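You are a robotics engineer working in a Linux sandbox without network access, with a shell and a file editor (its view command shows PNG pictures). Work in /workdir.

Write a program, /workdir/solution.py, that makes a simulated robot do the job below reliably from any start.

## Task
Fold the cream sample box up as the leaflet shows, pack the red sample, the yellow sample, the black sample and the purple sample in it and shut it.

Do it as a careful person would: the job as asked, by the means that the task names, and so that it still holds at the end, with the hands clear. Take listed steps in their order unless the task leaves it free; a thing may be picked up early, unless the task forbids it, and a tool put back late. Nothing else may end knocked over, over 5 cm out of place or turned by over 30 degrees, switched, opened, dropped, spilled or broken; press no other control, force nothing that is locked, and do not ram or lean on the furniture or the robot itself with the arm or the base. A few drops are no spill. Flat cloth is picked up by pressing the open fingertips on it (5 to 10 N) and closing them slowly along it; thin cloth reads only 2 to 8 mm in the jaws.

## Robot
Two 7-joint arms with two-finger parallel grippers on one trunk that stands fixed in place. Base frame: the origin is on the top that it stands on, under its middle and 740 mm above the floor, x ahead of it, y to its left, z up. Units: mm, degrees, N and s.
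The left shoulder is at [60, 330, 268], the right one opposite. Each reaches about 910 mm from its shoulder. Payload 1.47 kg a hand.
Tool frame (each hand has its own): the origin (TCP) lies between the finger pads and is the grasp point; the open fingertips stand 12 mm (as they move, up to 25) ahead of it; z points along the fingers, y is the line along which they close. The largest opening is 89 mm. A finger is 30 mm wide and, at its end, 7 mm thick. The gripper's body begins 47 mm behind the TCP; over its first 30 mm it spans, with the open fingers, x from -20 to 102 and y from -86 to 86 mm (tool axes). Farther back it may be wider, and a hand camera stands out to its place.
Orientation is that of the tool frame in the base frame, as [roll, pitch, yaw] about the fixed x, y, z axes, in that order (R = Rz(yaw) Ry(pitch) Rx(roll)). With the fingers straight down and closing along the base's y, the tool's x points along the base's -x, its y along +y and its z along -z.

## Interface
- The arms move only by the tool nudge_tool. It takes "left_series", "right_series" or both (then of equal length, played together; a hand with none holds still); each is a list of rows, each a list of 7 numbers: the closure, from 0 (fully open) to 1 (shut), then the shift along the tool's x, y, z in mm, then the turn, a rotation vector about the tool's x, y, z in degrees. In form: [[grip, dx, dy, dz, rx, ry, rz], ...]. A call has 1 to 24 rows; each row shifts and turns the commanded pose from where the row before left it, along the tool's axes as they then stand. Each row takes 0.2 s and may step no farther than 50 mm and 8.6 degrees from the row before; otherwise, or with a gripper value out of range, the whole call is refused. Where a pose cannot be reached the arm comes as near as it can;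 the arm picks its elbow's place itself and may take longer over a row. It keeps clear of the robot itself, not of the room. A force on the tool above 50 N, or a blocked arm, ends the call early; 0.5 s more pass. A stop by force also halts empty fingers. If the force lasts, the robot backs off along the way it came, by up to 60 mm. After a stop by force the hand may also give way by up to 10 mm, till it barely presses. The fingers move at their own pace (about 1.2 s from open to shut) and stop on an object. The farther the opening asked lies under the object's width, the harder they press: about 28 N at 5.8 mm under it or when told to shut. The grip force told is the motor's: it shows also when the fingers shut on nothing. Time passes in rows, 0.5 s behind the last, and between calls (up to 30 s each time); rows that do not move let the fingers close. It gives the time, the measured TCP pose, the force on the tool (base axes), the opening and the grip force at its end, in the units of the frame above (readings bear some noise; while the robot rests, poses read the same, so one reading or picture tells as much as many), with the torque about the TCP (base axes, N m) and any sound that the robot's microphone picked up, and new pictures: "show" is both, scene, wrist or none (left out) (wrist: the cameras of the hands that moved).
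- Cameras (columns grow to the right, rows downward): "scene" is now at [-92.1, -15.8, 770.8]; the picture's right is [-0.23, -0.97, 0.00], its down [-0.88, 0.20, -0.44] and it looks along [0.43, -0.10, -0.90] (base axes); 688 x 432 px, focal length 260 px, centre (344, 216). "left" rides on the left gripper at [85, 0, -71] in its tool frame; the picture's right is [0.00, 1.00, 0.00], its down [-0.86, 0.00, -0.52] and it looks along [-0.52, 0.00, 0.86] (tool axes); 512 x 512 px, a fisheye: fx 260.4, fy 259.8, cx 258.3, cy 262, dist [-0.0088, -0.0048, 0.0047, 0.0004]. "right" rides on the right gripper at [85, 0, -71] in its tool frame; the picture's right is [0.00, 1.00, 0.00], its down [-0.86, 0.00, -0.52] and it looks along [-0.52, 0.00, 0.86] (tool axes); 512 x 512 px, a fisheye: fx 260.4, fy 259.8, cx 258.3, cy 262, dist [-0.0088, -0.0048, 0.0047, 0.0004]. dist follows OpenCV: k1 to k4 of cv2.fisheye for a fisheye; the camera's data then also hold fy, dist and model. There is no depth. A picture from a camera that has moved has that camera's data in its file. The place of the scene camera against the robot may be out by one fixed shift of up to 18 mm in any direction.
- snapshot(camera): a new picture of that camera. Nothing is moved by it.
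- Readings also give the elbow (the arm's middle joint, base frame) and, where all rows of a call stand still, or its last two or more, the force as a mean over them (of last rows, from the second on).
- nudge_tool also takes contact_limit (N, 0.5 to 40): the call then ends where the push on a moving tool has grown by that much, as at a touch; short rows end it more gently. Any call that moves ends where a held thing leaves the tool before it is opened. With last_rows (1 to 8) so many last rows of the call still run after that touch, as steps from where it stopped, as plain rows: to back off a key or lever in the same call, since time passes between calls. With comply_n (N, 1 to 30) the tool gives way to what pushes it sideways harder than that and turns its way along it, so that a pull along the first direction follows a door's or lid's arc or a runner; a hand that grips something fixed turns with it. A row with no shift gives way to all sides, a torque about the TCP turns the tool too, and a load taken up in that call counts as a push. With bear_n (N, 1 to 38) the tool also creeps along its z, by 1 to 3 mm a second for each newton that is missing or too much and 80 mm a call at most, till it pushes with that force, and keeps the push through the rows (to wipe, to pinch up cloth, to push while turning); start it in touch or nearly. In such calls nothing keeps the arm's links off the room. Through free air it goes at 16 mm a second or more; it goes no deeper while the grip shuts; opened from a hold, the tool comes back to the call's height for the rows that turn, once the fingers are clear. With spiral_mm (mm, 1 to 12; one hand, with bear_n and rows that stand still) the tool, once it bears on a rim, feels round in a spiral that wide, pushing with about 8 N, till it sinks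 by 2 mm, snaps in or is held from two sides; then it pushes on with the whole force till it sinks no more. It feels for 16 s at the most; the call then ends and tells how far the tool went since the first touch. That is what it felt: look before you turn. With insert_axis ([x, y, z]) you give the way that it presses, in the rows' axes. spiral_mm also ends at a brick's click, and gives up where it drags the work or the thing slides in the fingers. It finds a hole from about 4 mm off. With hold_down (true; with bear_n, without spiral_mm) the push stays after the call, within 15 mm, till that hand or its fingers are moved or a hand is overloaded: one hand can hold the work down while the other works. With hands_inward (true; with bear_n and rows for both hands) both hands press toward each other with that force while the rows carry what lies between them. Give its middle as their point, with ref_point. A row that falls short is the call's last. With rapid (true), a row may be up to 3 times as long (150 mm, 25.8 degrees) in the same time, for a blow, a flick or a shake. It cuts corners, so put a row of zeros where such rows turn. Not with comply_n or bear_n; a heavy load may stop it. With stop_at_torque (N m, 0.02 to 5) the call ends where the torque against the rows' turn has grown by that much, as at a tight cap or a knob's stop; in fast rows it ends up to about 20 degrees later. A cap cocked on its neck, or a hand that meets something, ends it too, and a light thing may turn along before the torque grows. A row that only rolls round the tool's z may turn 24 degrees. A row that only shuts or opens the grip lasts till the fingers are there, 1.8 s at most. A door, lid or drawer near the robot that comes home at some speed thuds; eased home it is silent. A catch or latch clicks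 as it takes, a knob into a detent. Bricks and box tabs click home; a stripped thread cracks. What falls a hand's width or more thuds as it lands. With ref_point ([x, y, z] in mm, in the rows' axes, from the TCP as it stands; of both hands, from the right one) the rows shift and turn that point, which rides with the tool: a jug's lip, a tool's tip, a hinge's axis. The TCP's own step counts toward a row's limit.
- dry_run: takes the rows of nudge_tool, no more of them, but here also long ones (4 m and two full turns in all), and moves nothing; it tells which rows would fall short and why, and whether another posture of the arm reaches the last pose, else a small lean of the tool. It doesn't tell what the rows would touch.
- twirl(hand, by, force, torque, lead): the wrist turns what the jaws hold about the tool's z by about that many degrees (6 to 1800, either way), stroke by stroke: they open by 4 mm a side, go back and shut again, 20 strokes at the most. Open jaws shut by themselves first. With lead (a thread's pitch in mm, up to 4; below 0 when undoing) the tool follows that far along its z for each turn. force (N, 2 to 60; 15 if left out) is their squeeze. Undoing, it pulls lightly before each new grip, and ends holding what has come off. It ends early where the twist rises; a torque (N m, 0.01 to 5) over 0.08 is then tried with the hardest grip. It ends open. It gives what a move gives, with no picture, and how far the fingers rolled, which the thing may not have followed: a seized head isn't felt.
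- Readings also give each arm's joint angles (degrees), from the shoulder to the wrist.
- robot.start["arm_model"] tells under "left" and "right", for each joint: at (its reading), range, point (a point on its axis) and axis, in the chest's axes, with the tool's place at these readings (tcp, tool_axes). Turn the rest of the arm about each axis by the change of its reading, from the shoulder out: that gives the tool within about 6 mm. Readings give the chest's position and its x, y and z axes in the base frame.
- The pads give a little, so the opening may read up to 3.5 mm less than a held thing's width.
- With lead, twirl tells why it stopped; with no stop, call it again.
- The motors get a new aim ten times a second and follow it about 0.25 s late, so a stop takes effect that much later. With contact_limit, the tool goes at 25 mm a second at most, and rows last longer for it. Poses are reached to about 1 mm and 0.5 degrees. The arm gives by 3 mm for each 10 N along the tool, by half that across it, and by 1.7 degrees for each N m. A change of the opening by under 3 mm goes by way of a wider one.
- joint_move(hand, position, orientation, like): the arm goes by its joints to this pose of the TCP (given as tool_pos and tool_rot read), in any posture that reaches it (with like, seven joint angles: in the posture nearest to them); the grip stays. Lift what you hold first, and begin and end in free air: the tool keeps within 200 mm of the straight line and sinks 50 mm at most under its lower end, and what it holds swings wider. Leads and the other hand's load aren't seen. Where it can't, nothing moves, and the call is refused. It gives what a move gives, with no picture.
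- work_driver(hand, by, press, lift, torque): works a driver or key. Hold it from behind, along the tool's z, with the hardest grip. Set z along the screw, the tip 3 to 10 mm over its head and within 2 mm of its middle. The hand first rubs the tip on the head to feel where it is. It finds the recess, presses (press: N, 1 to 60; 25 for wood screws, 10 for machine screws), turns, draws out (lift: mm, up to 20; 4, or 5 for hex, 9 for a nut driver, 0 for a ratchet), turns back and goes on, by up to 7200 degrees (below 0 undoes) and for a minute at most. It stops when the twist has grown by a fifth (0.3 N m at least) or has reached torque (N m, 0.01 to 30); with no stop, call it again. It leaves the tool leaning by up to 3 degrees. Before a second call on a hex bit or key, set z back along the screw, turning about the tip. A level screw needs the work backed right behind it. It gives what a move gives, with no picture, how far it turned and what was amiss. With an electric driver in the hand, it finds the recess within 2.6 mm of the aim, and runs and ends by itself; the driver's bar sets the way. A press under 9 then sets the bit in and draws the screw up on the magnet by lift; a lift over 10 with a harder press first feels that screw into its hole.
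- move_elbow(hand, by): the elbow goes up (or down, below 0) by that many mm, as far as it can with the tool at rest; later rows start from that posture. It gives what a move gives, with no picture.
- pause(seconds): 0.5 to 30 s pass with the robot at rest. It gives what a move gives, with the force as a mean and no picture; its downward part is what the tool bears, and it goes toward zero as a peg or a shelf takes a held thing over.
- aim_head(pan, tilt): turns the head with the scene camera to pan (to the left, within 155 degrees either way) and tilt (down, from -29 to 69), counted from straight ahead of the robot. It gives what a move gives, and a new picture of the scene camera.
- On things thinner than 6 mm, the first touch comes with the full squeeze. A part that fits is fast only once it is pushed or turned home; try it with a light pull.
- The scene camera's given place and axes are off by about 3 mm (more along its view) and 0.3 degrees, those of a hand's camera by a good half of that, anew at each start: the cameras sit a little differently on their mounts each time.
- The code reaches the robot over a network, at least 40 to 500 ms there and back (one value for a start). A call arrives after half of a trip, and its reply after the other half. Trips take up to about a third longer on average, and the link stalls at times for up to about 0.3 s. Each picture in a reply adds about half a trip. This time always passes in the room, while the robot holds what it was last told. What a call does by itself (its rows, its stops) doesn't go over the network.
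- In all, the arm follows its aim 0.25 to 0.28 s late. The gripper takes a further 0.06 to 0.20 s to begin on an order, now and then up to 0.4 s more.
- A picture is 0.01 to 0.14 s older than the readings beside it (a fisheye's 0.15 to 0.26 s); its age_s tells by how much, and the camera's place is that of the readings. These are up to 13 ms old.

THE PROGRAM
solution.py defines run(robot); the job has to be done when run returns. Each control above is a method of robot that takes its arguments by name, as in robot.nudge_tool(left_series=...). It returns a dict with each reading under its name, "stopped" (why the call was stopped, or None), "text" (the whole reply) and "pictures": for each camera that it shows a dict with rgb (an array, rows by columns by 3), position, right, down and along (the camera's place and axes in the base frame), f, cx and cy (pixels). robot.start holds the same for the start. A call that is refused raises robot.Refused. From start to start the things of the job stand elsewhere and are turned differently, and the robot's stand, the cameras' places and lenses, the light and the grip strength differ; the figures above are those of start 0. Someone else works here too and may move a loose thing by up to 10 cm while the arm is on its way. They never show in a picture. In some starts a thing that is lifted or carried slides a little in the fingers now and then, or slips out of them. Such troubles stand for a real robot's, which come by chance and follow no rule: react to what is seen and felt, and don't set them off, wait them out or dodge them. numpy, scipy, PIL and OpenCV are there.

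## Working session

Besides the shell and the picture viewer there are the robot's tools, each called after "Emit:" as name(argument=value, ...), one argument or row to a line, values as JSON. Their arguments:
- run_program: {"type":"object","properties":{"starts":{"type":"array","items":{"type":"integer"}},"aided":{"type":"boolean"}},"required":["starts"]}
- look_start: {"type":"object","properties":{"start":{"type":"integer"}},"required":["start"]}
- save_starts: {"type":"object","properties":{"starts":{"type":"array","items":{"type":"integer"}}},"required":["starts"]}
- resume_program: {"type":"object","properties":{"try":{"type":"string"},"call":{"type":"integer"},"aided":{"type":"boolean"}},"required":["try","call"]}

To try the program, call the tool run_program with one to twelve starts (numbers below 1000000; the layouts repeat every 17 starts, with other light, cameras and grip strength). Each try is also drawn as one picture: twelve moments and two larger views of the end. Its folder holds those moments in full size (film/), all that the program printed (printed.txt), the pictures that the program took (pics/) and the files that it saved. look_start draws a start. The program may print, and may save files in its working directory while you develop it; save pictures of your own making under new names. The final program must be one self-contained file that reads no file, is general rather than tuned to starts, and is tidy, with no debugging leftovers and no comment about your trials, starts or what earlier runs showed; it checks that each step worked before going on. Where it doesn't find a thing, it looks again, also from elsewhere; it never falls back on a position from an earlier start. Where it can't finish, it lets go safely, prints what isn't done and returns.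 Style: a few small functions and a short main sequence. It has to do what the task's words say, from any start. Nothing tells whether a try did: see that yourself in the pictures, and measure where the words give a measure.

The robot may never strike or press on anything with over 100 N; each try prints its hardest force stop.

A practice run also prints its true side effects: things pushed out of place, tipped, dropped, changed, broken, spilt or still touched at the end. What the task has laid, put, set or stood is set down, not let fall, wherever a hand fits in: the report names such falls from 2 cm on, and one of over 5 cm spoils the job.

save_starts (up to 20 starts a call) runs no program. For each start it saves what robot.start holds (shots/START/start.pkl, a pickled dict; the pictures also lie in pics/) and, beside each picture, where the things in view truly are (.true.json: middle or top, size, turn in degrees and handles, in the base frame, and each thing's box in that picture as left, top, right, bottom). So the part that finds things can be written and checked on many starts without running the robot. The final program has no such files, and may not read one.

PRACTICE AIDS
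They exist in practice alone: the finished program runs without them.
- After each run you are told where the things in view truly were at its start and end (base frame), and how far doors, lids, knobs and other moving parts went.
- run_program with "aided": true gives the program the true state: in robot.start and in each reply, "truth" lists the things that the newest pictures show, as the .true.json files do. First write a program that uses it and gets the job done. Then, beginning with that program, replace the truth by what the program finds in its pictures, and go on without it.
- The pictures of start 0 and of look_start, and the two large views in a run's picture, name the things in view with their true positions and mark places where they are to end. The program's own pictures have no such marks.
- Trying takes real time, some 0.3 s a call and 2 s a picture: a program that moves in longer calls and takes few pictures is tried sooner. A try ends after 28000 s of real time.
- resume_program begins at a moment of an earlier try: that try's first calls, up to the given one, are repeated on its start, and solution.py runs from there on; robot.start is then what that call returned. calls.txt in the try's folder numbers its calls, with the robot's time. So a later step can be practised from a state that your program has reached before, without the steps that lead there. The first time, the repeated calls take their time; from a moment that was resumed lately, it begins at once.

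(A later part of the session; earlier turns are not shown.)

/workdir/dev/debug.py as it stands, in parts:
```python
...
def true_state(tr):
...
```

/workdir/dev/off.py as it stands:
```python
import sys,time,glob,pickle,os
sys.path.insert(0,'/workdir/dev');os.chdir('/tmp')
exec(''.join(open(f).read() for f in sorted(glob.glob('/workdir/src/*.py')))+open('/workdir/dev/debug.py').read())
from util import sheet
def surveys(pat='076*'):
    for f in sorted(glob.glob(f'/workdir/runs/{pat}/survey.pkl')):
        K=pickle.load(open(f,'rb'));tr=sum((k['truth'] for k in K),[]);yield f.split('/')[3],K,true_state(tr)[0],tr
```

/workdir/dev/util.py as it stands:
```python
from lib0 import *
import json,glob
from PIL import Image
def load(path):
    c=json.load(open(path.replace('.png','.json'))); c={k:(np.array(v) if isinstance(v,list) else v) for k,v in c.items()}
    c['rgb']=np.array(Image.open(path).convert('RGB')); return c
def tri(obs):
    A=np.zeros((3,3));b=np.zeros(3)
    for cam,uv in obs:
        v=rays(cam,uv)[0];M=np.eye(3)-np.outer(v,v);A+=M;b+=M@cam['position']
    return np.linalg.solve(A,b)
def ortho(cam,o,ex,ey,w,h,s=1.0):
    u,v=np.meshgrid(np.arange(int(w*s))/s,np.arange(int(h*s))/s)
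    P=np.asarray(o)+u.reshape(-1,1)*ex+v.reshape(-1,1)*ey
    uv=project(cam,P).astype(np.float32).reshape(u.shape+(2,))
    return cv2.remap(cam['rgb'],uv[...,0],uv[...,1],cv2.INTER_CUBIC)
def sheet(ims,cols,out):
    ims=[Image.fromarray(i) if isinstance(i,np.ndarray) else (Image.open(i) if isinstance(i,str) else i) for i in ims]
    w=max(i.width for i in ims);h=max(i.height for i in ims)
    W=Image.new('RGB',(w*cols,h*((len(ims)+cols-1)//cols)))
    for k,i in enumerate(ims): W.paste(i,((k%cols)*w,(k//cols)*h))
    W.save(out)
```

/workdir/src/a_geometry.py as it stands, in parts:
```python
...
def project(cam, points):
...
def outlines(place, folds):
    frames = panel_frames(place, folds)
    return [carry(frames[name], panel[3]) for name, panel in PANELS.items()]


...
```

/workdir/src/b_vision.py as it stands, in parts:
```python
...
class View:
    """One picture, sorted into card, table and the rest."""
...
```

Emit:
run_program(
  starts=[0,13,14,5],
  aided=true,
)

```text
start 0: the program ran to its end; ended at 43 s after 37 calls; force stops 0; side effects: none; picture: runs/078_start0/film.png
truly, at the start (base frame, mm): cream sample box middle [185.0, -178.0, 2.0], turned -161.0 degrees; red sample middle [190.0, 189.0, 18.0], turned -34.0 degrees; cream sample box inside top [185.0, -179.0, 3.0], turned -161.0 degrees; yellow sample middle [253.0, 147.0, 18.0], turned -34.0 degrees; black sample middle [232.0, 252.0, 18.0], turned -34.0 degrees; purple sample middle [295.0, 210.0, 18.0], turned -34.0 degrees; cream sample box left front ear middle [259.0, -56.0, 2.0], turned to -0.0 degrees (shut 90.0, open 0.0); cream sample box left side middle [288.0, -143.0, 2.0], turned to 0.0 degrees (shut 90.0, open 0.0); sample board middle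 [242.0, 200.0, 4.0], turned -34.0 degrees; cream sample box left back ear middle [316.0, -227.0, 2.0], turned to 0.0 degrees (shut 90.0, open 0.0)
truly, at the end (base frame, mm): cream sample box middle [185.0, -178.0, 2.0], turned -161.0 degrees; red sample middle [190.0, 189.0, 18.0], turned -34.0 degrees; cream sample box inside top [185.0, -179.0, 3.0], turned -161.0 degrees; yellow sample middle [253.0, 147.0, 18.0], turned -34.0 degrees; black sample middle [232.0, 252.0, 18.0], turned -34.0 degrees; purple sample middle [295.0, 210.0, 18.0], turned -34.0 degrees; cream sample box left lid wing middle [335.0, -313.0, 2.0], turned to 0.0 degrees (shut 90.0, open 0.0); cream sample box left back ear middle [316.0, -227.0, 2.0], turned to 0.0 degrees (shut 90.0, open 0.0); cream sample box lid flap middle [266.0, -417.0, 2.0], turned to 0.0 degrees (shut 90.0, open 0.0); cream sample box lid middle [240.0, -342.0, 2.0], turned to -0.0 degrees (shut 90.0, open 0.0); sample board middle [242.0, 200.0, 4.0], turned -34.0 degrees; cream sample box left side middle [288.0, -143.0, 2.0], turned to 0.0 degrees (shut 90.0, open 0.0); cream sample box back wall middle [213.0, -262.0, 2.0], turned to -0.0 degrees (shut 90.0, open 0.0)
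truly, parts that move: cream sample box left front ear turns from 90 (shut) to 0 (open) degrees: -0 at the start, -0 to -0 on the way, -0 at the end; cream sample box left side turns from 90 (shut) to 0 (open) degrees: 0 at the start, 0 to 0 on the way, 0 at the end; cream sample box left back ear turns from 90 (shut) to 0 (open) degrees: 0 at the start, 0 to 0 on the way, 0 at the end; cream sample box left lid wing turns from 90 (shut) to 0 (open) degrees: 0 at the start, 0 to 0 on the way, 0 at the end; cream sample box lid flap turns from 90 (shut) to 0 (open) degrees: 0 at the start, 0 to 0 on the way, 0 at the end; cream sample box lid turns from 90 (shut) to 0 (open) degrees: -0 at the start, -0 to -0 on the way, -0 at the end; cream sample box back wall turns from 90 (shut) to 0 (open) degrees: -0 at the start, -0 to -0 on the way, -0 at the end; cream sample box front wall turns from 90 (shut) to 0 (open) degrees: -0 at the start, -0 to -0 on the way, -0 at the end
t=36.2 real=70

start 13: the program ran to its end; ended at 424 s after 261 calls; force stops 2, the hardest at 50 N; side effects: none; picture: runs/078_start13/film.png
truly, at the start (base frame, mm): cream sample box middle [196.0, 4.0, 2.0], turned 85.0 degrees; red sample middle [314.0, 256.0, 18.0], turned 155.0 degrees; cream sample box inside top [194.0, 4.0, 3.0], turned 85.0 degrees; yellow sample middle [245.0, 289.0, 18.0], turned 155.0 degrees; black sample middle [282.0, 188.0, 18.0], turned 155.0 degrees; purple sample middle [213.0, 220.0, 18.0], turned 155.0 degrees; cream sample box inner wall middle [336.0, -9.0, 2.0], turned to 0.0 degrees (shut 90.0, open 0.0); cream sample box wall top middle [311.0, -7.0, 2.0], turned to -0.0 degrees (shut 90.0, open 0.0); cream sample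 box front wall middle [285.0, -5.0, 2.0], turned to -0.0 degrees (shut 90.0, open 0.0); cream sample box right front ear middle [297.0, 104.0, 2.0], turned to -0.0 degrees (shut 90.0, open 0.0); cream sample box left front ear middle [277.0, -113.0, 2.0], turned to -0.0 degrees (shut 90.0, open 0.0); cream sample box right side middle [206.0, 112.0, 2.0], turned to 0.0 degrees (shut 90.0, open 0.0); folded blue work t-shirt middle [162.0, 714.0, 29.0], turned 91.0 degrees; sample board middle [263.0, 238.0, 4.0], turned 155.0 degrees; folded blue work t-shirt middle [144.0, 709.0, 9.0], turned 89.0 degrees; cream sample box left side middle [186.0, -105.0, 2.0], turned to 0.0 degrees (shut 90.0, open 0.0)
truly, at the end (base frame, mm): cream sample box middle [327.0, -46.0, 2.0], turned -86.0 degrees; cream sample box inside top [328.0, -46.0, 3.0], turned -86.0 degrees; yellow sample middle [245.0, 289.0, 18.0], turned 155.0 degrees; black sample middle [282.0, 188.0, 18.0], turned 155.0 degrees; purple sample middle [213.0, 220.0, 18.0], turned 155.0 degrees; cream sample box right front ear middle [268.0, -108.0, 25.0], turned to 91.8 degrees (shut 90.0, open 0.0); cream sample box left front ear middle [260.0, 9.0, 26.0], turned to 90.1 degrees (shut 90.0, open 0.0); cream sample box inner wall middle [186.0, -55.0, 2.0], turned to 0.2 degrees (shut 90.0, open 0.0); cream sample box wall top middle [212.0, -53.0, 2.0], turned to -0.1 degrees (shut 90.0, open 0.0); cream sample box front wall middle [237.0, -52.0, 2.0], turned to -0.1 degrees (shut 90.0, open 0.0); cream sample box right side middle [332.0, -133.0, 24.0], turned to 89.1 degrees (shut 90.0, open 0.0); cream sample box left side middle [321.0, 42.0, 24.0], turned to 86.7 degrees (shut 90.0, open 0.0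); cream sample box right back ear middle [417.0, -142.0, 24.0], turned to -35.2 degrees (shut 90.0, open 0.0); cream sample box back wall middle [416.0, -40.0, 1.0], turned to -0.4 degrees (shut 90.0, open 0.0); sample board middle [263.0, 238.0, 4.0], turned 155.0 degrees; cream sample box right lid wing middle [509.0, -133.0, 0.0], turned to 0.1 degrees (shut 90.0, open 0.0)
truly, parts that move: cream sample box inner wall turns from 90 (shut) to 0 (open) degrees: 0 at the start, 0 to 0.2 on the way, 0.2 at the end; cream sample box wall top turns from 90 (shut) to 0 (open) degrees: -0 at the start, -0.1 to 0.2 on the way, -0.1 at the end; cream sample box front wall turns from 90 (shut) to 0 (open) degrees: -0 at the start, -0.1 to 0.3 on the way, -0.1 at the end; cream sample box right front ear turns from 90 (shut) to 0 (open) degrees: -0 at the start, -67 to 159 on the way, 91.8 at the end; cream sample box left front ear turns from 90 (shut) to 0 (open) degrees: -0 at the start, -48.3 to 156.3 on the way, 90.1 at the end; cream sample box right side turns from 90 (shut) to 0 (open) degrees: 0 at the start, 0 to 157.1 on the way, 89.1 at the end; cream sample box left side turns from 90 (shut) to 0 (open) degrees: 0 at the start, 0 to 151.7 on the way, 86.7 at the end; cream sample box back wall turns from 90 (shut) to 0 (open) degrees: -0 at the start, -1.1 to 0.4 on the way, -0.4 at the end
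t=424.3 real=710 Lbe=-22 Lfe=90 Ls=87 Rbe=-35 Rfe=92 Rs=89

start 14: the program ran to its end; ended at 295 s after 157 calls; force stops 1, the hardest at 50 N; side effects: none; picture: runs/078_start14/film.png
truly, at the start (base frame, mm): cream sample box middle [264.0, -173.0, 2.0], turned 168.0 degrees; red sample middle [188.0, 255.0, 18.0], turned -61.0 degrees; cream sample box inside top [264.0, -174.0, 3.0], turned 168.0 degrees; yellow sample middle [225.0, 189.0, 18.0], turned -61.0 degrees; black sample middle [255.0, 292.0, 18.0], turned -61.0 degrees; purple sample middle [292.0, 226.0, 18.0], turned -61.0 degrees; cream sample box left front ear middle [391.0, -106.0, 2.0], turned to -0.0 degrees (shut 90.0, open 0.0); cream sample box inner wall middle [294.0, -35.0, 2.0], turned to 0.0 degrees (shut 90.0, open 0.0); cream sample box wall top middle [289.0, -60.0, 2.0], turned to -0.0 degrees (shut 90.0, open 0.0); cream sample box front wall middle [283.0, -85.0, 2.0], turned to -0.0 degrees (shut 90.0, open 0.0); cream sample box left side middle [371.0, -196.0, 2.0], turned to 0.0 degrees (shut 90.0, open 0.0); sample board middle [240.0, 240.0, 4.0], turned -61.0 degrees; cream sample box right front ear middle [177.0, -60.0, 2.0], turned to -0.0 degrees (shut 90.0, open 0.0); cream sample box left back ear middle [352.0, -282.0, 2.0], turned to 0.0 degrees (shut 90.0, open 0.0); folded blue work t-shirt middle [161.0, 614.0, 29.0], turned 91.0 degrees; folded blue work t-shirt middle [144.0, 609.0, 9.0], turned 89.0 degrees
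truly, at the end (base frame, mm): cream sample box middle [224.0, -69.0, 2.0], turned 170.0 degrees; red sample middle [188.0, 255.0, 18.0], turned -61.0 degrees; cream sample box inside top [224.0, -70.0, 3.0], turned 170.0 degrees; yellow sample middle [225.0, 189.0, 18.0], turned -61.0 degrees; black sample middle [255.0, 292.0, 18.0], turned -61.0 degrees; purple sample middle [292.0, 226.0, 18.0], turned -61.0 degrees; cream sample box left side middle [308.0, -84.0, 24.0], turned to 92.5 degrees (shut 90.0, open 0.0); cream sample box left front ear middle [339.0, -1.0, 25.0], turned to -32.8 degrees (shut 90.0, open 0.0); cream sample box left back ear middle [306.0, -170.0, 25.0], turned to -32.9 degrees (shut 90.0, open 0.0); cream sample box front wall middle [240.0, 19.0, 2.0], turned to 0.0 degrees (shut 90.0, open 0.0); cream sample box back wall middle [208.0, -156.0, 2.0], turned to 0.0 degrees (shut 90.0, open 0.0); cream sample box wall top middle [245.0, 45.0, 2.0], turned to -0.0 degrees (shut 90.0, open 0.0); cream sample box left lid wing middle [289.0, -260.0, 2.0], turned to 0.0 degrees (shut 90.0, open 0.0); cream sample box inner wall middle [250.0, 70.0, 2.0], turned to -0.0 degrees (shut 90.0, open 0.0); cream sample box lid middle [193.0, -239.0, 2.0], turned to -0.0 degrees (shut 90.0, open 0.0); cream sample box right side middle [117.0, -49.0, 2.0], turned to 0.2 degrees (shut 90.0, open 0.0)
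truly, parts that move: cream sample box left front ear turns from 90 (shut) to 0 (open) degrees: -0 at the start, -60.5 to -0 on the way, -32.8 at the end; cream sample box inner wall turns from 90 (shut) to 0 (open) degrees: 0 at the start, 0 to 0 on the way, -0 at the end; cream sample box wall top turns from 90 (shut) to 0 (open) degrees: -0 at the start, -0 to -0 on the way, -0 at the end; cream sample box front wall turns from 90 (shut) to 0 (open) degrees: -0 at the start, -0 to -0 on the way, 0 at the end; cream sample box left side turns from 90 (shut) to 0 (open) degrees: 0 at the start, 0 to 155 on the way, 92.5 at the end; cream sample box right front ear turns from 90 (shut) to 0 (open) degrees: -0 at the start, -0 to -0 on the way, 0 at the end; cream sample box left back ear turns from 90 (shut) to 0 (open) degrees: 0 at the start, -60.4 to 0.2 on the way, -32.9 at the end; cream sample box right side turns from 90 (shut) to 0 (open) degrees: 0 at the start, 0 to 0.2 on the way, 0.2 at the end
t=295.2 real=516 Lbe=-33 Lfe=-33 Ls=92

start 5: the program ran to its end; ended at 12 s after 9 calls; force stops 0; side effects: none; picture: runs/078_start5/film.png
truly, at the start (base frame, mm): cream sample box middle [167.0, 125.0, 2.0], turned -76.0 degrees; red sample middle [239.0, -159.0, 18.0], turned 165.0 degrees; cream sample box inside top [168.0, 125.0, 3.0], turned -76.0 degrees; yellow sample middle [166.0, -140.0, 18.0], turned 165.0 degrees; black sample middle [220.0, -232.0, 18.0], turned 165.0 degrees; purple sample middle [146.0, -213.0, 18.0], turned 165.0 degrees; folded blue work t-shirt middle [189.0, -564.0, 29.0], turned -89.0 degrees; folded blue work t-shirt middle [206.0, -559.0, 9.0], turned -91.0 degrees; cream sample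 box right lid wing middle [361.0, 71.0, 2.0], turned to 0.0 degrees (shut 90.0, open 0.0); cream sample box lid flap middle [412.0, 186.0, 2.0], turned to 0.0 degrees (shut 90.0, open 0.0); cream sample box right back ear middle [279.0, 41.0, 2.0], turned to 0.0 degrees (shut 90.0, open 0.0); cream sample box lid middle [335.0, 167.0, 2.0], turned to -0.0 degrees (shut 90.0, open 0.0); cream sample box back wall middle [253.0, 146.0, 2.0], turned to -0.0 degrees (shut 90.0, open 0.0); cream sample box right side middle [193.0, 19.0, 2.0], turned to 0.0 degrees (shut 90.0, open 0.0); cream sample box left lid wing middle [314.0, 263.0, 2.0], turned to 0.0 degrees (shut 90.0, open 0.0)
truly, at the end (base frame, mm): cream sample box middle [167.0, 125.0, 2.0], turned -76.0 degrees; red sample middle [239.0, -159.0, 18.0], turned 165.0 degrees; cream sample box inside top [168.0, 125.0, 3.0], turned -76.0 degrees; yellow sample middle [166.0, -140.0, 18.0], turned 165.0 degrees; black sample middle [220.0, -232.0, 18.0], turned 165.0 degrees; purple sample middle [146.0, -213.0, 18.0], turned 165.0 degrees; folded blue work t-shirt middle [189.0, -564.0, 29.0], turned -89.0 degrees; folded blue work t-shirt middle [206.0, -559.0, 9.0], turned -91.0 degrees; sample box leaflet middle [501.0, 481.0, 133.0], turned -92.0 degrees; cream sample box lid flap middle [412.0, 186.0, 2.0], turned to 0.0 degrees (shut 90.0, open 0.0); cream sample box left lid wing middle [314.0, 263.0, 2.0], turned to 0.0 degrees (shut 90.0, open 0.0); blue work t-shirt middle [592.0, -532.0, 48.0], its own corners (two of the hem, then the upper outer ends) [[498.0, -540.0, 8.0], [603.0, -513.0, 6.0], [512.0, -662.0, 16.0], [523.0, -472.0, 5.0]], the middle of its top edge [703.0, -565.0, 8.0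], 12% lying open; cream sample box lid middle [335.0, 167.0, 2.0], turned to -0.0 degrees (shut 90.0, open 0.0); white laundry tub middle [600.0, -555.0, 45.0], turned -90.0 degrees; cream sample box left back ear middle [226.0, 252.0, 2.0], turned to 0.0 degrees (shut 90.0, open 0.0); sample board middle [193.0, -186.0, 4.0], turned 165.0 degrees
truly, parts that move: cream sample box right lid wing turns from 90 (shut) to 0 (open) degrees: 0 at the start, 0 to 0 on the way, 0 at the end; cream sample box lid flap turns from 90 (shut) to 0 (open) degrees: 0 at the start, 0 to 0 on the way, 0 at the end; cream sample box right back ear turns from 90 (shut) to 0 (open) degrees: 0 at the start, 0 to 0 on the way, 0 at the end; cream sample box lid turns from 90 (shut) to 0 (open) degrees: -0 at the start, -0 to -0 on the way, -0 at the end; cream sample box back wall turns from 90 (shut) to 0 (open) degrees: -0 at the start, -0 to -0 on the way, -0 at the end; cream sample box right side turns from 90 (shut) to 0 (open) degrees: 0 at the start, 0 to 0 on the way, 0 at the end; cream sample box left lid wing turns from 90 (shut) to 0 (open) degrees: 0 at the start, 0 to 0 on the way, 0 at the end; cream sample box left back ear turns from 90 (shut) to 0 (open) degrees: 0 at the start, 0 to 0 on the way, 0 at the end
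t=12.3 real=15
```

```bash
cd /workdir; for s in 0 13 14 5; do echo "--- $s"; cat runs/078_start$s/brief.txt | uniq -c; done; tail -22 runs/078_start5/log.txt | cut -c1-330; grep -B3 -m1 REFUSED runs/078_start0/log.txt | cut -c1-400
```

```text
--- 0
      1 survey [ 184. -177.  559.] err [-0.1 -1.3 -0.4]
      8 Setback: it found no way there; nothing moved
      1 Not done: side, side, front ear, front ear, front wall, back ear, back ear, lid flap, lid wing, lid wing, back
      1 t=36.2 real=70 
--- 13
      1 survey [197.   4.  85.] err [ 0.2 -0.5 -0.4]
      1 Setback: stopped in row 3 (left hand): the force on the tool passed its limit at 50 N (the readings are from after the 
      1 Setback: stopped in row 4 (left hand): the force on the tool passed its limit at 50 N (the readings are from after the 
      1 slide l [333 -28  85] [-14  -4   0]
      1 #34 r27  Ls=70/86
      1 #63 l22  Rs=65/88
      1 #81 l20  Rs=40/93
      1 #97 l17  Rs=50/93
      1 #112 l20  Rs=80/93
      1 #128 r75  Lfe=88/90
      1 #144 l49  Rfe=63/92
      1 slide l [297 -19 254] [-1 -1  0]
      1 ERR [-20.4 -53.4 -16.1]
      1 #159 r20  fw=59/0 wt=87/0 iw=93/0
      1 Setback: nothing bears the fingers
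      1 Setback: it found no way there; nothing moved
      1 ERR [  1.9 -43.   -0.9]
      1 slide l [298 -19 259] [-41   6  -5]
      1 ERR [ -2.3 -37.3  -0.6]
      1 ERR [ -4.3 -35.    0. ]
      1 slide l [287 -43 274] [1 4 0]
      1 ERR [ -4.1 -16.4  -0.1]
      1 ERR [  9.2 -81.8   4.6]
      1 ERR [ 14.2 -77.6   2.1]
      1 #211 r20  fw=79/-0 wt=87/-0 iw=93/0
      1 Setback: nothing bears the fingers
      1 t=424.3 real=710 Lbe=-22 Lfe=90 Ls=87 Rbe=-35 Rfe=92 Rs=89
--- 14
      1 survey [ 264. -172.  168.] err [ 0.3 -1.3 -0. ]
      1 slide l [219 -37 168] [  4 -23   1]
      1 #21 r11  Ls=55/84
      1 #50 r11  Ls=45/90
      1 #66 r11  Ls=40/91
      1 #81 r11  Ls=40/91
      1 #96 r11  Ls=45/92
      1 #111 r11  Ls=40/92
      1 #126 r11  Ls=40/92
      1 #141 r11  Ls=40/92
      1 Not done: side, side, front ear, front ear, front wall, back ear, back ear, lid flap, lid wing, lid wing, back
      1 t=295.2 real=516 Lbe=-33 Lfe=-33 Ls=92
--- 5
      1 Setback: stopped (right hand): the arm was blocked (forearm on something outside); the commanded pose is now the measur
      1 Setback: stopped (right hand): the arm was blocked; the commanded pose is now the measured one
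      4 Setback: stopped (right hand): the arm was blocked (forearm on something outside); the commanded pose is now the measur
      1 Setback: stopped (right hand): the arm was blocked; the commanded pose is now the measured one
      1 Not done: finding the box and the samples, folding, packing, shutting.
      1 t=12.3 real=15 
===== Setback: stopped (right hand): the arm was blocked (forearm on something outside); the commanded pose is now the measur
#6 joint_move {'hand': 'right', 'position': [460.0, -330.0, 324.0], 'orientation': [180.0, 0.0, 0.0], 'like': [-20.0, -10.0, 20.0, 140.0, 0.0, 55.0, -0.0]} t=9.1 stopped (right hand): the arm was blocked (forearm on something outside); the commanded pose is now the measured one
    r tip[   0.5 -553.1  196.2] F[ 0.   0.3 -0.4] g88.9/0.1 q[-89 -38  30 146  24  73  66]
    | the right forearm leant on something, up to 47 N
      T [166.7 125.  -76. ] 
===== Setback: stopped (right hand): the arm was blocked (forearm on something outside); the commanded pose is now the measur
#7 joint_move {'hand': 'right', 'position': [460.0, -330.0, 324.0], 'orientation': [180.0, 0.0, 0.0], 'like': [-20.0, -10.0, 20.0, 140.0, 0.0, 55.0, -0.0]} t=10.2 stopped (right hand): the arm was blocked (forearm on something outside); the commanded pose is now the measured one
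    r tip[   5.6 -547.7  196.3] F[ 0.7 -1.1 -0.4] g88.9/0.0 q[-87 -38  30 146  23  73  64]
    | the right forearm leant on something, up to 32 N
      T [166.7 125.  -76. ] 
===== Setback: stopped (right hand): the arm was blocked (forearm on something outside); the commanded pose is now the measur
#8 joint_move {'hand': 'right', 'position': [460.0, -330.0, 324.0], 'orientation': [180.0, 0.0, 0.0], 'like': [-20.0, -10.0, 20.0, 140.0, 0.0, 55.0, -0.0]} t=11.2 stopped (right hand): the arm was blocked; the commanded pose is now the measured one
    r tip[   9.7 -543.4  196.4] F[ 0.6  0.6 -0.3] g88.9/0.2 q[-86 -38  29 146  23  73  62]
    | the right forearm leant on something, up to 36 N
      T [166.7 125.  -76. ] 
===== Setback: stopped (right hand): the arm was blocked; the commanded pose is now the measured one
#9 joint_move {'hand': 'right', 'position': [460.0, -330.0, 324.0], 'orientation': [180.0, 0.0, 0.0], 'like': [-20.0, -10.0, 20.0, 140.0, 0.0, 55.0, -0.0]} t=12.3 stopped (right hand): the arm was blocked (forearm on something outside); the commanded pose is now the measured one
    r tip[  17.6 -534.5  196.8] F[-0.4  1.1 -0.3] g88.9/0.1 q[-83 -37  28 146  23  74  59]
    | the right forearm leant on something, up to 38 N
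      T [167. 125. -76.] 
===== Not done: finding the box and the samples, folding, packing, shutting.
===== t=12.3 real=15 
===== survey [ 184. -177.  559.] err [-0.1 -1.3 -0.4]
{'yellow': array([254., 147.,   8.]), 'purple': array([293., 210.,   8.]), 'red': array([191., 189.,   8.]), 'black': array([233., 252.,   8.])} {'scene': array([ 3.3,  3.5, 19.6, -0.1,  0. ,  0.2]), 'left': array([0.5, 1. , 0.4, 0.1, 0.1, 0.1]), 'right': array([ 1.9, -1.4,  0.2, -0. ,  0.1,  0.2])}
===== SLIDE left [ 0.   0.  27.4] [1. 0. 0.] [334.5 -56.9 558.6]
#22 joint_move {'hand': 'left', 'position': [184.0, -177.0, 135.0], 'orientation': [180.0, 0.0, -161.0], 'like': [76.0, -10.0, 0.0, 140.0, 0.0, 55.0, -85.0]} REFUSED it found no way there; nothing moved
```

```bash
cd /workdir; head -8 runs/078_start5/log.txt | cut -c1-330; python3 - <<'E'
import pickle,numpy as np
np.set_printoptions(suppress=True,linewidth=200,precision=0)
for i in range(17):
    s=pickle.load(open(f'shots/{i}/start.pkl','rb'))
    print(i,*[f"{h[0]} {np.array(s[h+'_tool_pos'])} q{np.array(s[h+'_joint angles'])} e{np.array(s[h+'_elbow'])}" for h in('left','right')],s['head pan, tilt'])
E
python3 - <<'E'
import sys;sys.path.insert(0,'/workdir/dev')
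from util import sheet
import glob
f=sorted(glob.glob('/workdir/runs/078_start5/film/*'));print(f[:3],len(f))
sheet([f[0],f[3],f[-1],f[-2]],2,'/tmp/s.png')
E
```

```text
#1 joint_move {'hand': 'left', 'position': [460.0, 330.0, 324.0], 'orientation': [180.0, 0.0, 0.0], 'like': [-20.0, -10.0, 20.0, 140.0, 0.0, 55.0, 0.0]} t=3.5 
    l tip[209.7 330.1 300.4] F[-0.4 -0.4 -0.6] g88.8/0.0 q[ -6 -16   5 117   1  78  -1]
      T [166.7 125.  -76. ] 
#2 joint_move {'hand': 'right', 'position': [460.0, -330.0, 324.0], 'orientation': [180.0, 0.0, 0.0], 'like': [-20.0, -10.0, 20.0, 140.0, 0.0, 55.0, -0.0]} t=4.7 stopped (right hand): the arm was blocked (forearm on something outside); the commanded pose is now the measured one
    r tip[ -38.6 -587.   197.9] F[-0.6  0.1 -0.2] g88.9/0.1 q[-101  -42   34  147   24   71   80]
    | the right forearm leant on something, up to 46 N
      T [166.7 125.  -76. ] 
===== Setback: stopped (right hand): the arm was blocked (forearm on something outside); the commanded pose is now the measur
0 l [492. 356. 290.] q[-42. -11.  36. 116.   7.  73. 171.] e[ 71. 301. 563.] r [462. -22. 337.] q[  25.    6.   13.   92.   -1.   82. -142.] e[ 126. -284.  555.] [-13.1, 64.0]
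1 l [396. 240. 313.] q[  36.  -27.  -17.  128.   -8.   79. -158.] e[ -5. 396. 552.] r [ 439. -147.  260.] q[  84.  -18.  -52.  122.  -15.   69. -142.] e[  93. -391.  558.] [-9.1, 69.3]
2 l [427. 478. 288.] q[-74. -24.  44. 123.  17.  75. 143.] e[ 73. 243. 553.] r [460.  49. 241.] q[  40.   15.    4.   96.   -1.   69. -136.] e[ 158. -245.  538.] [53.9, 68.1]
3 l [361. 151. 329.] q[  38.  -25.   -6.  124.   -3.   81. -147.] e[  4. 382. 556.] r [ 413. -208.  304.] q[  76.  -32.  -45.  124.  -22.   80. -140.] e[  66. -458.  539.] [-10.9, 64.5]
4 l [391. 376. 342.] q[  70.  -54.  -46.  121.  -37.  100. -149.] e[ 26. 543. 466.] r [463.  10. 309.] q[  30.   10.   12.   92.   -2.   78. -138.] e[ 142. -271.  547.] [1.0, 60.9]
5 l [509. -16. 279.] q[  21.   19.   20.   86.   -7.   77. -138.] e[184. 262. 532.] r [ 175. -600.  212.] q[-110.  -44.   37.  149.   26.   71.   89.] e[ 149. -174.  508.] [-5.0, 70.2]
6 l [502. 438. 234.] q[-18.  -3.   5. 119.   0.  64. 166.] e[ 97. 337. 563.] r [540.  -4. 243.] q[  13.   23.   26.   87.  -10.   73. -139.] e[ 207. -272.  521.] [4.9, 61.4]
7 l [462.  22. 277.] q[  23.    6.   15.  102.   -2.   72. -141.] e[126. 285. 554.] r [ 465. -403.  268.] q[-68. -21.  51. 123.  17.  72. 155.] e[  69. -245.  551.] [-14.9, 69.8]
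8 l [453. 364. 260.] q[  62.  -32.  -56.  126.  -27.   74. -162.] e[ 39. 465. 533.] r [388. -55. 325.] q[  36.  -10.    4.  112.    1.   78. -140.] e[  58. -328.  566.] [6.8, 68.6]
9 l [459.  58. 260.] q[  26.    1.    8.  110.   -0.   69. -146.] e[112. 297. 559.] r [ 374. -273.  334.] q[  62.  -41.  -35.  127.  -22.   89. -146.] e[   8. -489.  514.] [-24.0, 67.6]
10 l [423. 188. 249.] q[  25.  -16.   -3.  130.   -1.   66. -158.] e[ 33. 347. 566.] r [ 364. -145.  325.] q[  62.  -27.  -24.  124.  -11.   81. -138.] e[  38. -419.  553.] [-7.6, 60.3]
11 l [412. 491. 313.] q[-70. -24.  37. 121.  14.  79. 142.] e[ 63. 245. 554.] r [386.  65. 297.] q[  46.    6.    4.   98.   -0.   76. -129.] e[ 116. -264.  551.] [14.5, 66.7]
12 l [400. 492. 332.] q[-46. -21.  17. 120.   6.  80. 149.] e[ 30. 278. 559.] r [463.   1. 250.] q[  30.    9.   10.  102.   -2.   69. -139.] e[ 141. -273.  549.] [7.4, 65.4]
13 l [392. 507. 304.] q[-33. -20.   4. 124.   1.  76. 151.] e[ 20. 298. 560.] r [462.  24. 304.] q[  33.   11.    9.   91.   -2.   78. -137.] e[ 144. -262.  543.] [14.7, 66.0]
14 l [451. 397. 236.] q[-36. -16.  24. 130.   7.  64. 164.] e[ 47. 295. 563.] r [462.  33. 243.] q[  35.   13.    8.   98.   -2.   69. -137.] e[ 151. -255.  541.] [-8.7, 58.7]
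15 l [405. 497. 298.] q[-62. -22.  30. 124.  11.  76. 144.] e[ 52. 256. 558.] r [462. -33. 344.] q[  24.    4.   13.   93.   -1.   83. -143.] e[ 121. -290.  555.] [6.1, 61.8]
16 l [447. 465. 338.] q[-52. -15.  28. 113.   7.  81. 154.] e[ 59. 289. 567.] r [508. -28. 319.] q[  12.   14.   25.   87.   -6.   81. -142.] e[ 171. -285.  539.] [10.9, 66.9]
['/workdir/runs/078_start5/film/00_0s.png', '/workdir/runs/078_start5/film/01_0s.png', '/workdir/runs/078_start5/film/02_6s.png'] 12
```

View /tmp/s.png

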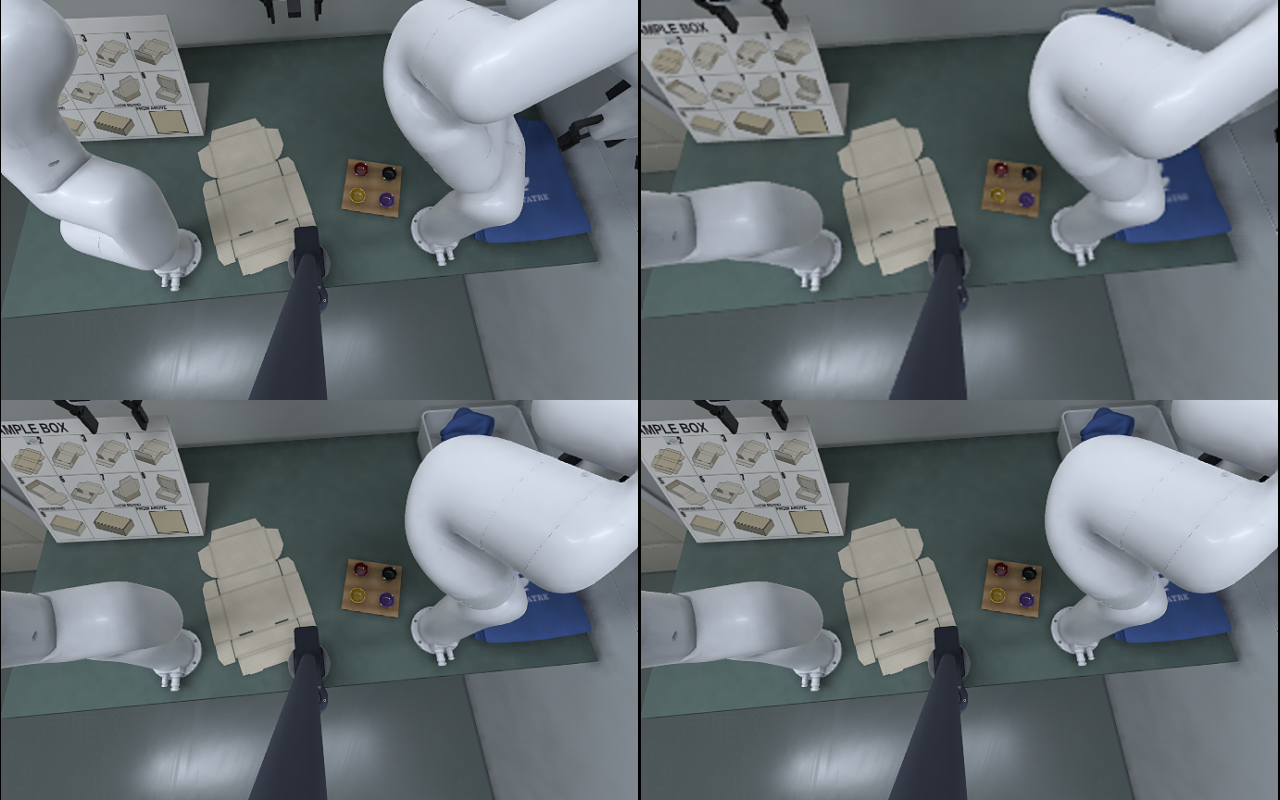

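```bash
cd /workdir; L=runs/078_start13/log.txt; awk '/SLIDE/{c++} c==1' $L | head -22 | cut -c1-200; echo ...; awk '/BEGIN front wall/{c++} c==1' $L | head -40 | grep -v "  T " | cut -c1-200; grep -B1 -A1 REFUSED $L | cut -c1-250; grep LOOK $L | cut -c1-120 | head -40
```

```text
===== SLIDE left [ 0.   0.  27.4] [1. 0. 0.] [331.5 -25.8  84.6]
#22 joint_move {'hand': 'left', 'position': [197.0, 4.0, 135.0], 'orientation': [180.0, 0.0, 85.0], 'like': [12.0, -10.0, 55.0, 140.0, 0.0, 55.0, 152.0]} t=45.1 
    l tip[  0.1  -0.1 110.7] F[0.7 0.5 0.1] g88.7/0.1 q[ 28 -18  39 148  16  47 139]
      T [196.    4.   84.7] 
#23 nudge_tool {'l': 1} t=47.1 
    l tip[ -0.   -0.2 110.8] F[ 0.1 -0.1  0.3] g0.0/20.9 q[ 28 -18  39 148  16  47 139]
      T [196.    4.   84.7] 
#24 snapshot {'camera': 'left'} t=47.1 
   LOOK ['l'] moved 0.6 err [-0.2 -0.9 -0.2] | 
#25 nudge_tool {'l': 2} t=48.4 
    l tip[ 1.6  1.3 32.2] F[-0.2 -0.7 -0.1] g0.0/21.3 q[ 23  -4  45 153   5  30 148]
      T [196.    4.   84.7] 
#26 nudge_tool {'l': 4} t=49.9 
    l tip[-1.2  0.7  3.6] F[ 0.2 -0.2 -0.2] g0.0/21.0 q[ 22   5  44 153  -8  24 158]
      T [196.    4.   84.7] 
#27 nudge_tool {'l': 24, 'bear_n': 10} t=51.0 stopped in row 3 (left hand): the force on the tool passed its limit at 50 N (the readings are from after the stop); the commanded pose is now the measure
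    l tip[-3.7 -4.5  3. ] F[ 0.3 -1.2 -0.2] g0.0/22.0 q[ 22   6  43 152 -10  24 158]
      T [197.4   2.2  84.5] 
===== Setback: stopped in row 3 (left hand): the force on the tool passed its limit at 50 N (the readings are from after the 
#28 nudge_tool {'l': 5} t=52.6 
    l tip[ -1.9  -2.4 111.2] F[ 0.   0.  -0.1] g0.0/20.9 q[ 26 -18  41 148  16  47 139]
      T [197.4   2.2  84.5] 
...
===== BEGIN front wall ['front wall', 'wall top', 'inner wall'] r20  [296.5 -20.1 254.7]
#172 joint_move {'hand': 'left', 'position': [344.0, -33.0, 140.0], 'orientation': [180.0, 17.0, -15.0], 'like': [47.0, -10.0, 0.0, 140.0, 0.0, 55.0, 32.0]} t=282.0 
    l tip[  0.1  41.7 117.1] F[ 0.2 -0.   0.6] g24.1/0.0 q[ 39  15  10 112   7  68  30]
#173 nudge_tool {'l': 1} t=283.2 
    l tip[  0.1  41.7 117.1] F[ 0.2 -1.   0.2] g0.0/22.7 q[ 39  15  10 112   7  68  30]
#174 joint_move {'hand': 'right', 'position': [156.0, 19.0, 140.0], 'orientation': [176.0, 0.0, 75.0], 'like': [22.0, -10.0, 55.0, 140.0, 0.0, 55.0, 3.0]} t=285.9 
    r tip[   0.4 -144.6  115.5] F[-0.2  0.   0.3] g0.0/18.5 q[ 32 -18  44 146  12  48  -8]
#175 nudge_tool {'r': 1} t=287.5 
    r tip[   0.5 -144.6  115.9] F[-0.   1.6 -1. ] g48.8/0.0 q[ 32 -18  44 146  12  48  -8]
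#176 snapshot {'camera': 'left'} t=287.5 
#177 snapshot {'camera': 'right'} t=287.5 
   LOOK ['l', 'r'] moved 0.8 err [-0.5 -1.9 -0.2] | Lfe=88 Ls=70 Rfe=63 Rs=80
#178 nudge_tool {'l': 3} t=289.4 
    l tip[-3.3 42.2  9.4] F[0.8 0.1 0.4] g0.0/22.8 q[ 39  26  10 117   6  52  28]
#179 nudge_tool {'l': 5} t=291.1 
    l tip[ 2.4 43.5  6.8] F[-2.1 -1.2  7.7] g0.0/22.0 q[ 39  26  10 116   6  52  29]
#180 nudge_tool {'l': 2} t=292.1 
    l tip[ 3.6 44.4  6.4] F[-3.6 -3.8 15.2] g0.0/22.6 q[ 39  26  10 116   6  52  29]
#181 nudge_tool {'l': 2} t=293.2 
    l tip[ 3.8 44.5  6.3] F[-4.7 -4.7 21.8] g0.0/22.0 q[ 39  26  10 116   6  52  29]
#182 nudge_tool {'l': 2} t=294.2 
    l tip[ 4.  44.8  6.2] F[-7.2 -5.8 28.2] g0.0/22.1 q[ 40  26  10 116   6  52  29]
#183 snapshot {'camera': 'right'} t=294.2 
   LOOK ['r'] moved 4.9 err [-0.3  0.2 -0.2] | Lfe=88 Ls=70 Rfe=63 Rs=80
#184 nudge_tool {'r': 7} t=296.5 
    l tip[ 1.6 41.4  6.3] F[-5.8 -6.2 27.3] g0.0/22.0 q[ 40  26  10 116   6  52  29]
    r tip[   0.2 -141.8    6.5] F[0.  0.  0.4] g48.8/0.0 q[ 26   6  47 152 -15  25  12]
#185 nudge_tool {'r': 12} t=299.6 
    l tip[ 2.  42.   6.3] F[-4.6 -4.9 27.2] g0.0/22.0 q[ 39  26  10 116   6  51  29]
    r tip[   0.1 -108.5   38.2] F[0.1 0.1 0.2] g48.8/0.1 q[ 21  -3  51 152  -9  30   4]
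===== SLIDE left [87.   0.  46.6] [0. 1. 0.] [298.2 -19.  258.8]
#210 joint_move {'hand': 'right', 'position': [460.0, -330.0, 324.0], 'orientation': [180.0, 0.0, 0.0], 'like': [-20.0, -10.0, 20.0, 140.0, 0.0, 55.0, -0.0]} REFUSED it found no way there; nothing moved
===== Setback: it found no way there; nothing moved
   LOOK ['l'] moved 0.6 err [-0.2 -0.9 -0.2] | 
   LOOK ['l'] moved 2.1 err [ 0.1 -0.9  0. ] | 
   LOOK ['l'] moved 9.3 err [ 1.   0.1 -0.1] | 
   LOOK ['l'] moved 14.6 err [ 1.  -1.  -0.1] | 
   LOOK ['l', 'r'] moved 0.7 err [ 0.3 -1.  -0.1] | 
   LOOK ['r'] moved 2.7 err [ 0.4 -1.2 -0.2] | 
   LOOK ['l', 'r'] moved 1.9 err [-0.1 -0.7 -0.1] | Ls=70
   LOOK ['r', 'l'] moved 0.5 err [ 0.3 -1.1 -0.1] | Ls=70
   LOOK ['l'] moved 0.2 err [-0.1 -0.6 -0.2] | Ls=70
   LOOK ['r', 'l'] moved 2.0 err [-0.3 -0.7 -0.2] | Ls=70 Rs=65
   LOOK ['r', 'l'] moved 0.7 err [ 0.3 -0.5 -0.1] | Ls=70 Rs=65
   LOOK ['l'] moved 0.7 err [-0.3 -0.2 -0.1] | Ls=70 Rs=65
   LOOK ['r', 'l'] moved 2.1 err [ 0.5 -1.  -0.1] | Ls=70 Rs=40
   LOOK ['r', 'l'] moved 0.6 err [ 0.4 -0.4 -0.2] | Ls=70 Rs=40
   LOOK ['l'] moved 1.0 err [ 0.3 -0.1  0. ] | Ls=70 Rs=40
   LOOK ['r', 'l'] moved 2.2 err [-0.1 -1.  -0.3] | Ls=70 Rs=50
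   LOOK ['r', 'l'] moved 0.3 err [-0.5 -1.1 -0.3] | Ls=70 Rs=50
   LOOK ['l'] moved 0.7 err [-0.  -0.4 -0.1] | Ls=70 Rs=50
   LOOK ['r', 'l'] moved 1.4 err [ 0.4 -1.1 -0.2] | Ls=70 Rs=80
   LOOK ['l', 'r'] moved 1.1 err [ 0.2 -0.  -0.1] | Ls=70 Rs=80
   LOOK ['r'] moved 2.3 err [-0.1 -0.2  0. ] | Ls=70 Rs=80
   LOOK ['l', 'r'] moved 0.5 err [-0.5 -1.  -0.3] | Lfe=88 Ls=70 Rs=80
   LOOK ['r', 'l'] moved 1.2 err [ 0.5 -0.6 -0.4] | Lfe=88 Ls=70 Rs=80
   LOOK ['l'] moved 1.4 err [ 1.   0.1 -0.3] | Lfe=88 Ls=70 Rs=80
   LOOK ['r', 'l'] moved 1.1 err [ 0.2 -0.5 -0.1] | Lfe=88 Ls=70 Rfe=63 Rs=80
   LOOK ['l'] moved 0.9 err [ 0.5 -1.4 -0. ] | Lfe=88 Ls=70 Rfe=63 Rs=80
   LOOK ['l'] moved 1.3 err [ 0.1 -1.5  0. ] | Lfe=88 Ls=70 Rfe=63 Rs=80
   LOOK ['l', 'r'] moved 0.8 err [-0.5 -1.9 -0.2] | Lfe=88 Ls=70 Rfe=63 Rs=80
   LOOK ['r'] moved 4.9 err [-0.3  0.2 -0.2] | Lfe=88 Ls=70 Rfe=63 Rs=80
   LOOK ['l', 'r'] moved 2.1 err [-20.4 -53.4 -16.1] | Lfe=88 Ls=70 Rfe=63 Rs=80 fw=59 iw=93 wt=87
   LOOK ['l'] moved 39.1 err [  1.9 -43.   -0.9] | Lfe=88 Ls=70 Rfe=63 Rs=80 fw=59 iw=93 wt=87
   LOOK ['l'] moved 7.1 err [ -2.3 -37.3  -0.6] | Lfe=88 Ls=70 Rfe=63 Rs=80 fw=59 iw=93 wt=87
   LOOK ['l'] moved 4.5 err [ -4.3 -35.    0. ] | Lfe=88 Ls=70 Rfe=63 Rs=80 fw=59 iw=93 wt=87
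   LOOK ['l', 'r'] moved 18.6 err [ -4.1 -16.4  -0.1] | Lfe=88 Ls=70 Rfe=63 Rs=80 fw=59 iw=93 wt=87
   LOOK ['r'] moved 64.1 err [  9.2 -81.8   4.6] | Lfe=88 Ls=70 Rfe=63 Rs=80 fw=59 iw=93 wt=87
   LOOK ['l', 'r'] moved 9.0 err [ 14.2 -77.6   2.1] | Lfe=88 Ls=70 Rfe=63 Rs=80 fw=79 iw=93 wt=87
```

```bash
cd /workdir; cat >> dev/off.py <<'E'
import builtins;print=builtins.print
def views(run):
    out=[]
    with open(glob.glob(f'/workdir/runs/{run}/views.pkl')[0],'rb') as f:
        while True:
            try:d=pickle.load(f)
            except EOFError:return out
            d['pic']['rgb']=cv2.imdecode(d['png'],1);d['true']=true_state(d['truth']);out.append(d)
def V(d):return View(d['name'],d['pic'],d['tint'])
def overlay(d,place=None,folds=None,mask=False):
    im=np.clip(d['pic']['rgb'].astype(float)*1.4,0,255).astype(np.uint8)
    if mask:
        v=V(d);im=im//2;im[...,0]+=(100*v.card).astype(np.uint8);im[...,1]+=(100*v.table).astype(np.uint8)
    if place is not None:
        for o in outlines(place,folds):
            p=np.vstack([np.linspace(a,b,8) for a,b in zip(o,np.roll(o,-1,0))])
            cv2.polylines(im,[np.round(np.clip(project(d['pic'],p),-3000,3000)*16).astype(np.int32)],True,(0,90,255),1,cv2.LINE_AA,4)
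    cv2.putText(im,f"{d['n']} {d['name'][0]}",(5,20),0,0.6,(255,255,0),1);return im
def full_truth(D):
    f={}
    for d in D:
        f={**f,**d['true'][1]};d['tf']={k:v for k,v in f.items() if abs(v)>1.5}
    for a,b in zip(D,D[1:]):
        if b['n']==a['n']+1:a['tf']=b['tf']
    return D
E
cat > /tmp/o1.py <<'E'
exec(open('/workdir/dev/off.py').read())
D=full_truth(views(sys.argv[1]));print([d['n'] for d in D])
sel=[d for d in D if d['n'] in map(int,sys.argv[2:])]
sheet([overlay(d) for d in sel]+[overlay(d,d['true'][0],d['tf'],True) for d in sel],len(sel),'/tmp/s.png')
E
python3 /tmp/o1.py 078_start13 62 63 157 158
```

```text
[3, 5, 7, 9, 11, 14, 16, 18, 20, 24, 30, 36, 42, 46, 47, 52, 62, 63, 66, 67, 70, 80, 81, 84, 85, 90, 96, 97, 100, 101, 105, 111, 112, 115, 116, 121, 127, 128, 131, 132, 137, 143, 144, 147, 148, 152, 158, 159, 163, 171, 176, 177, 183, 207, 208, 215, 217, 224, 229, 230, 235, 259, 260]
```

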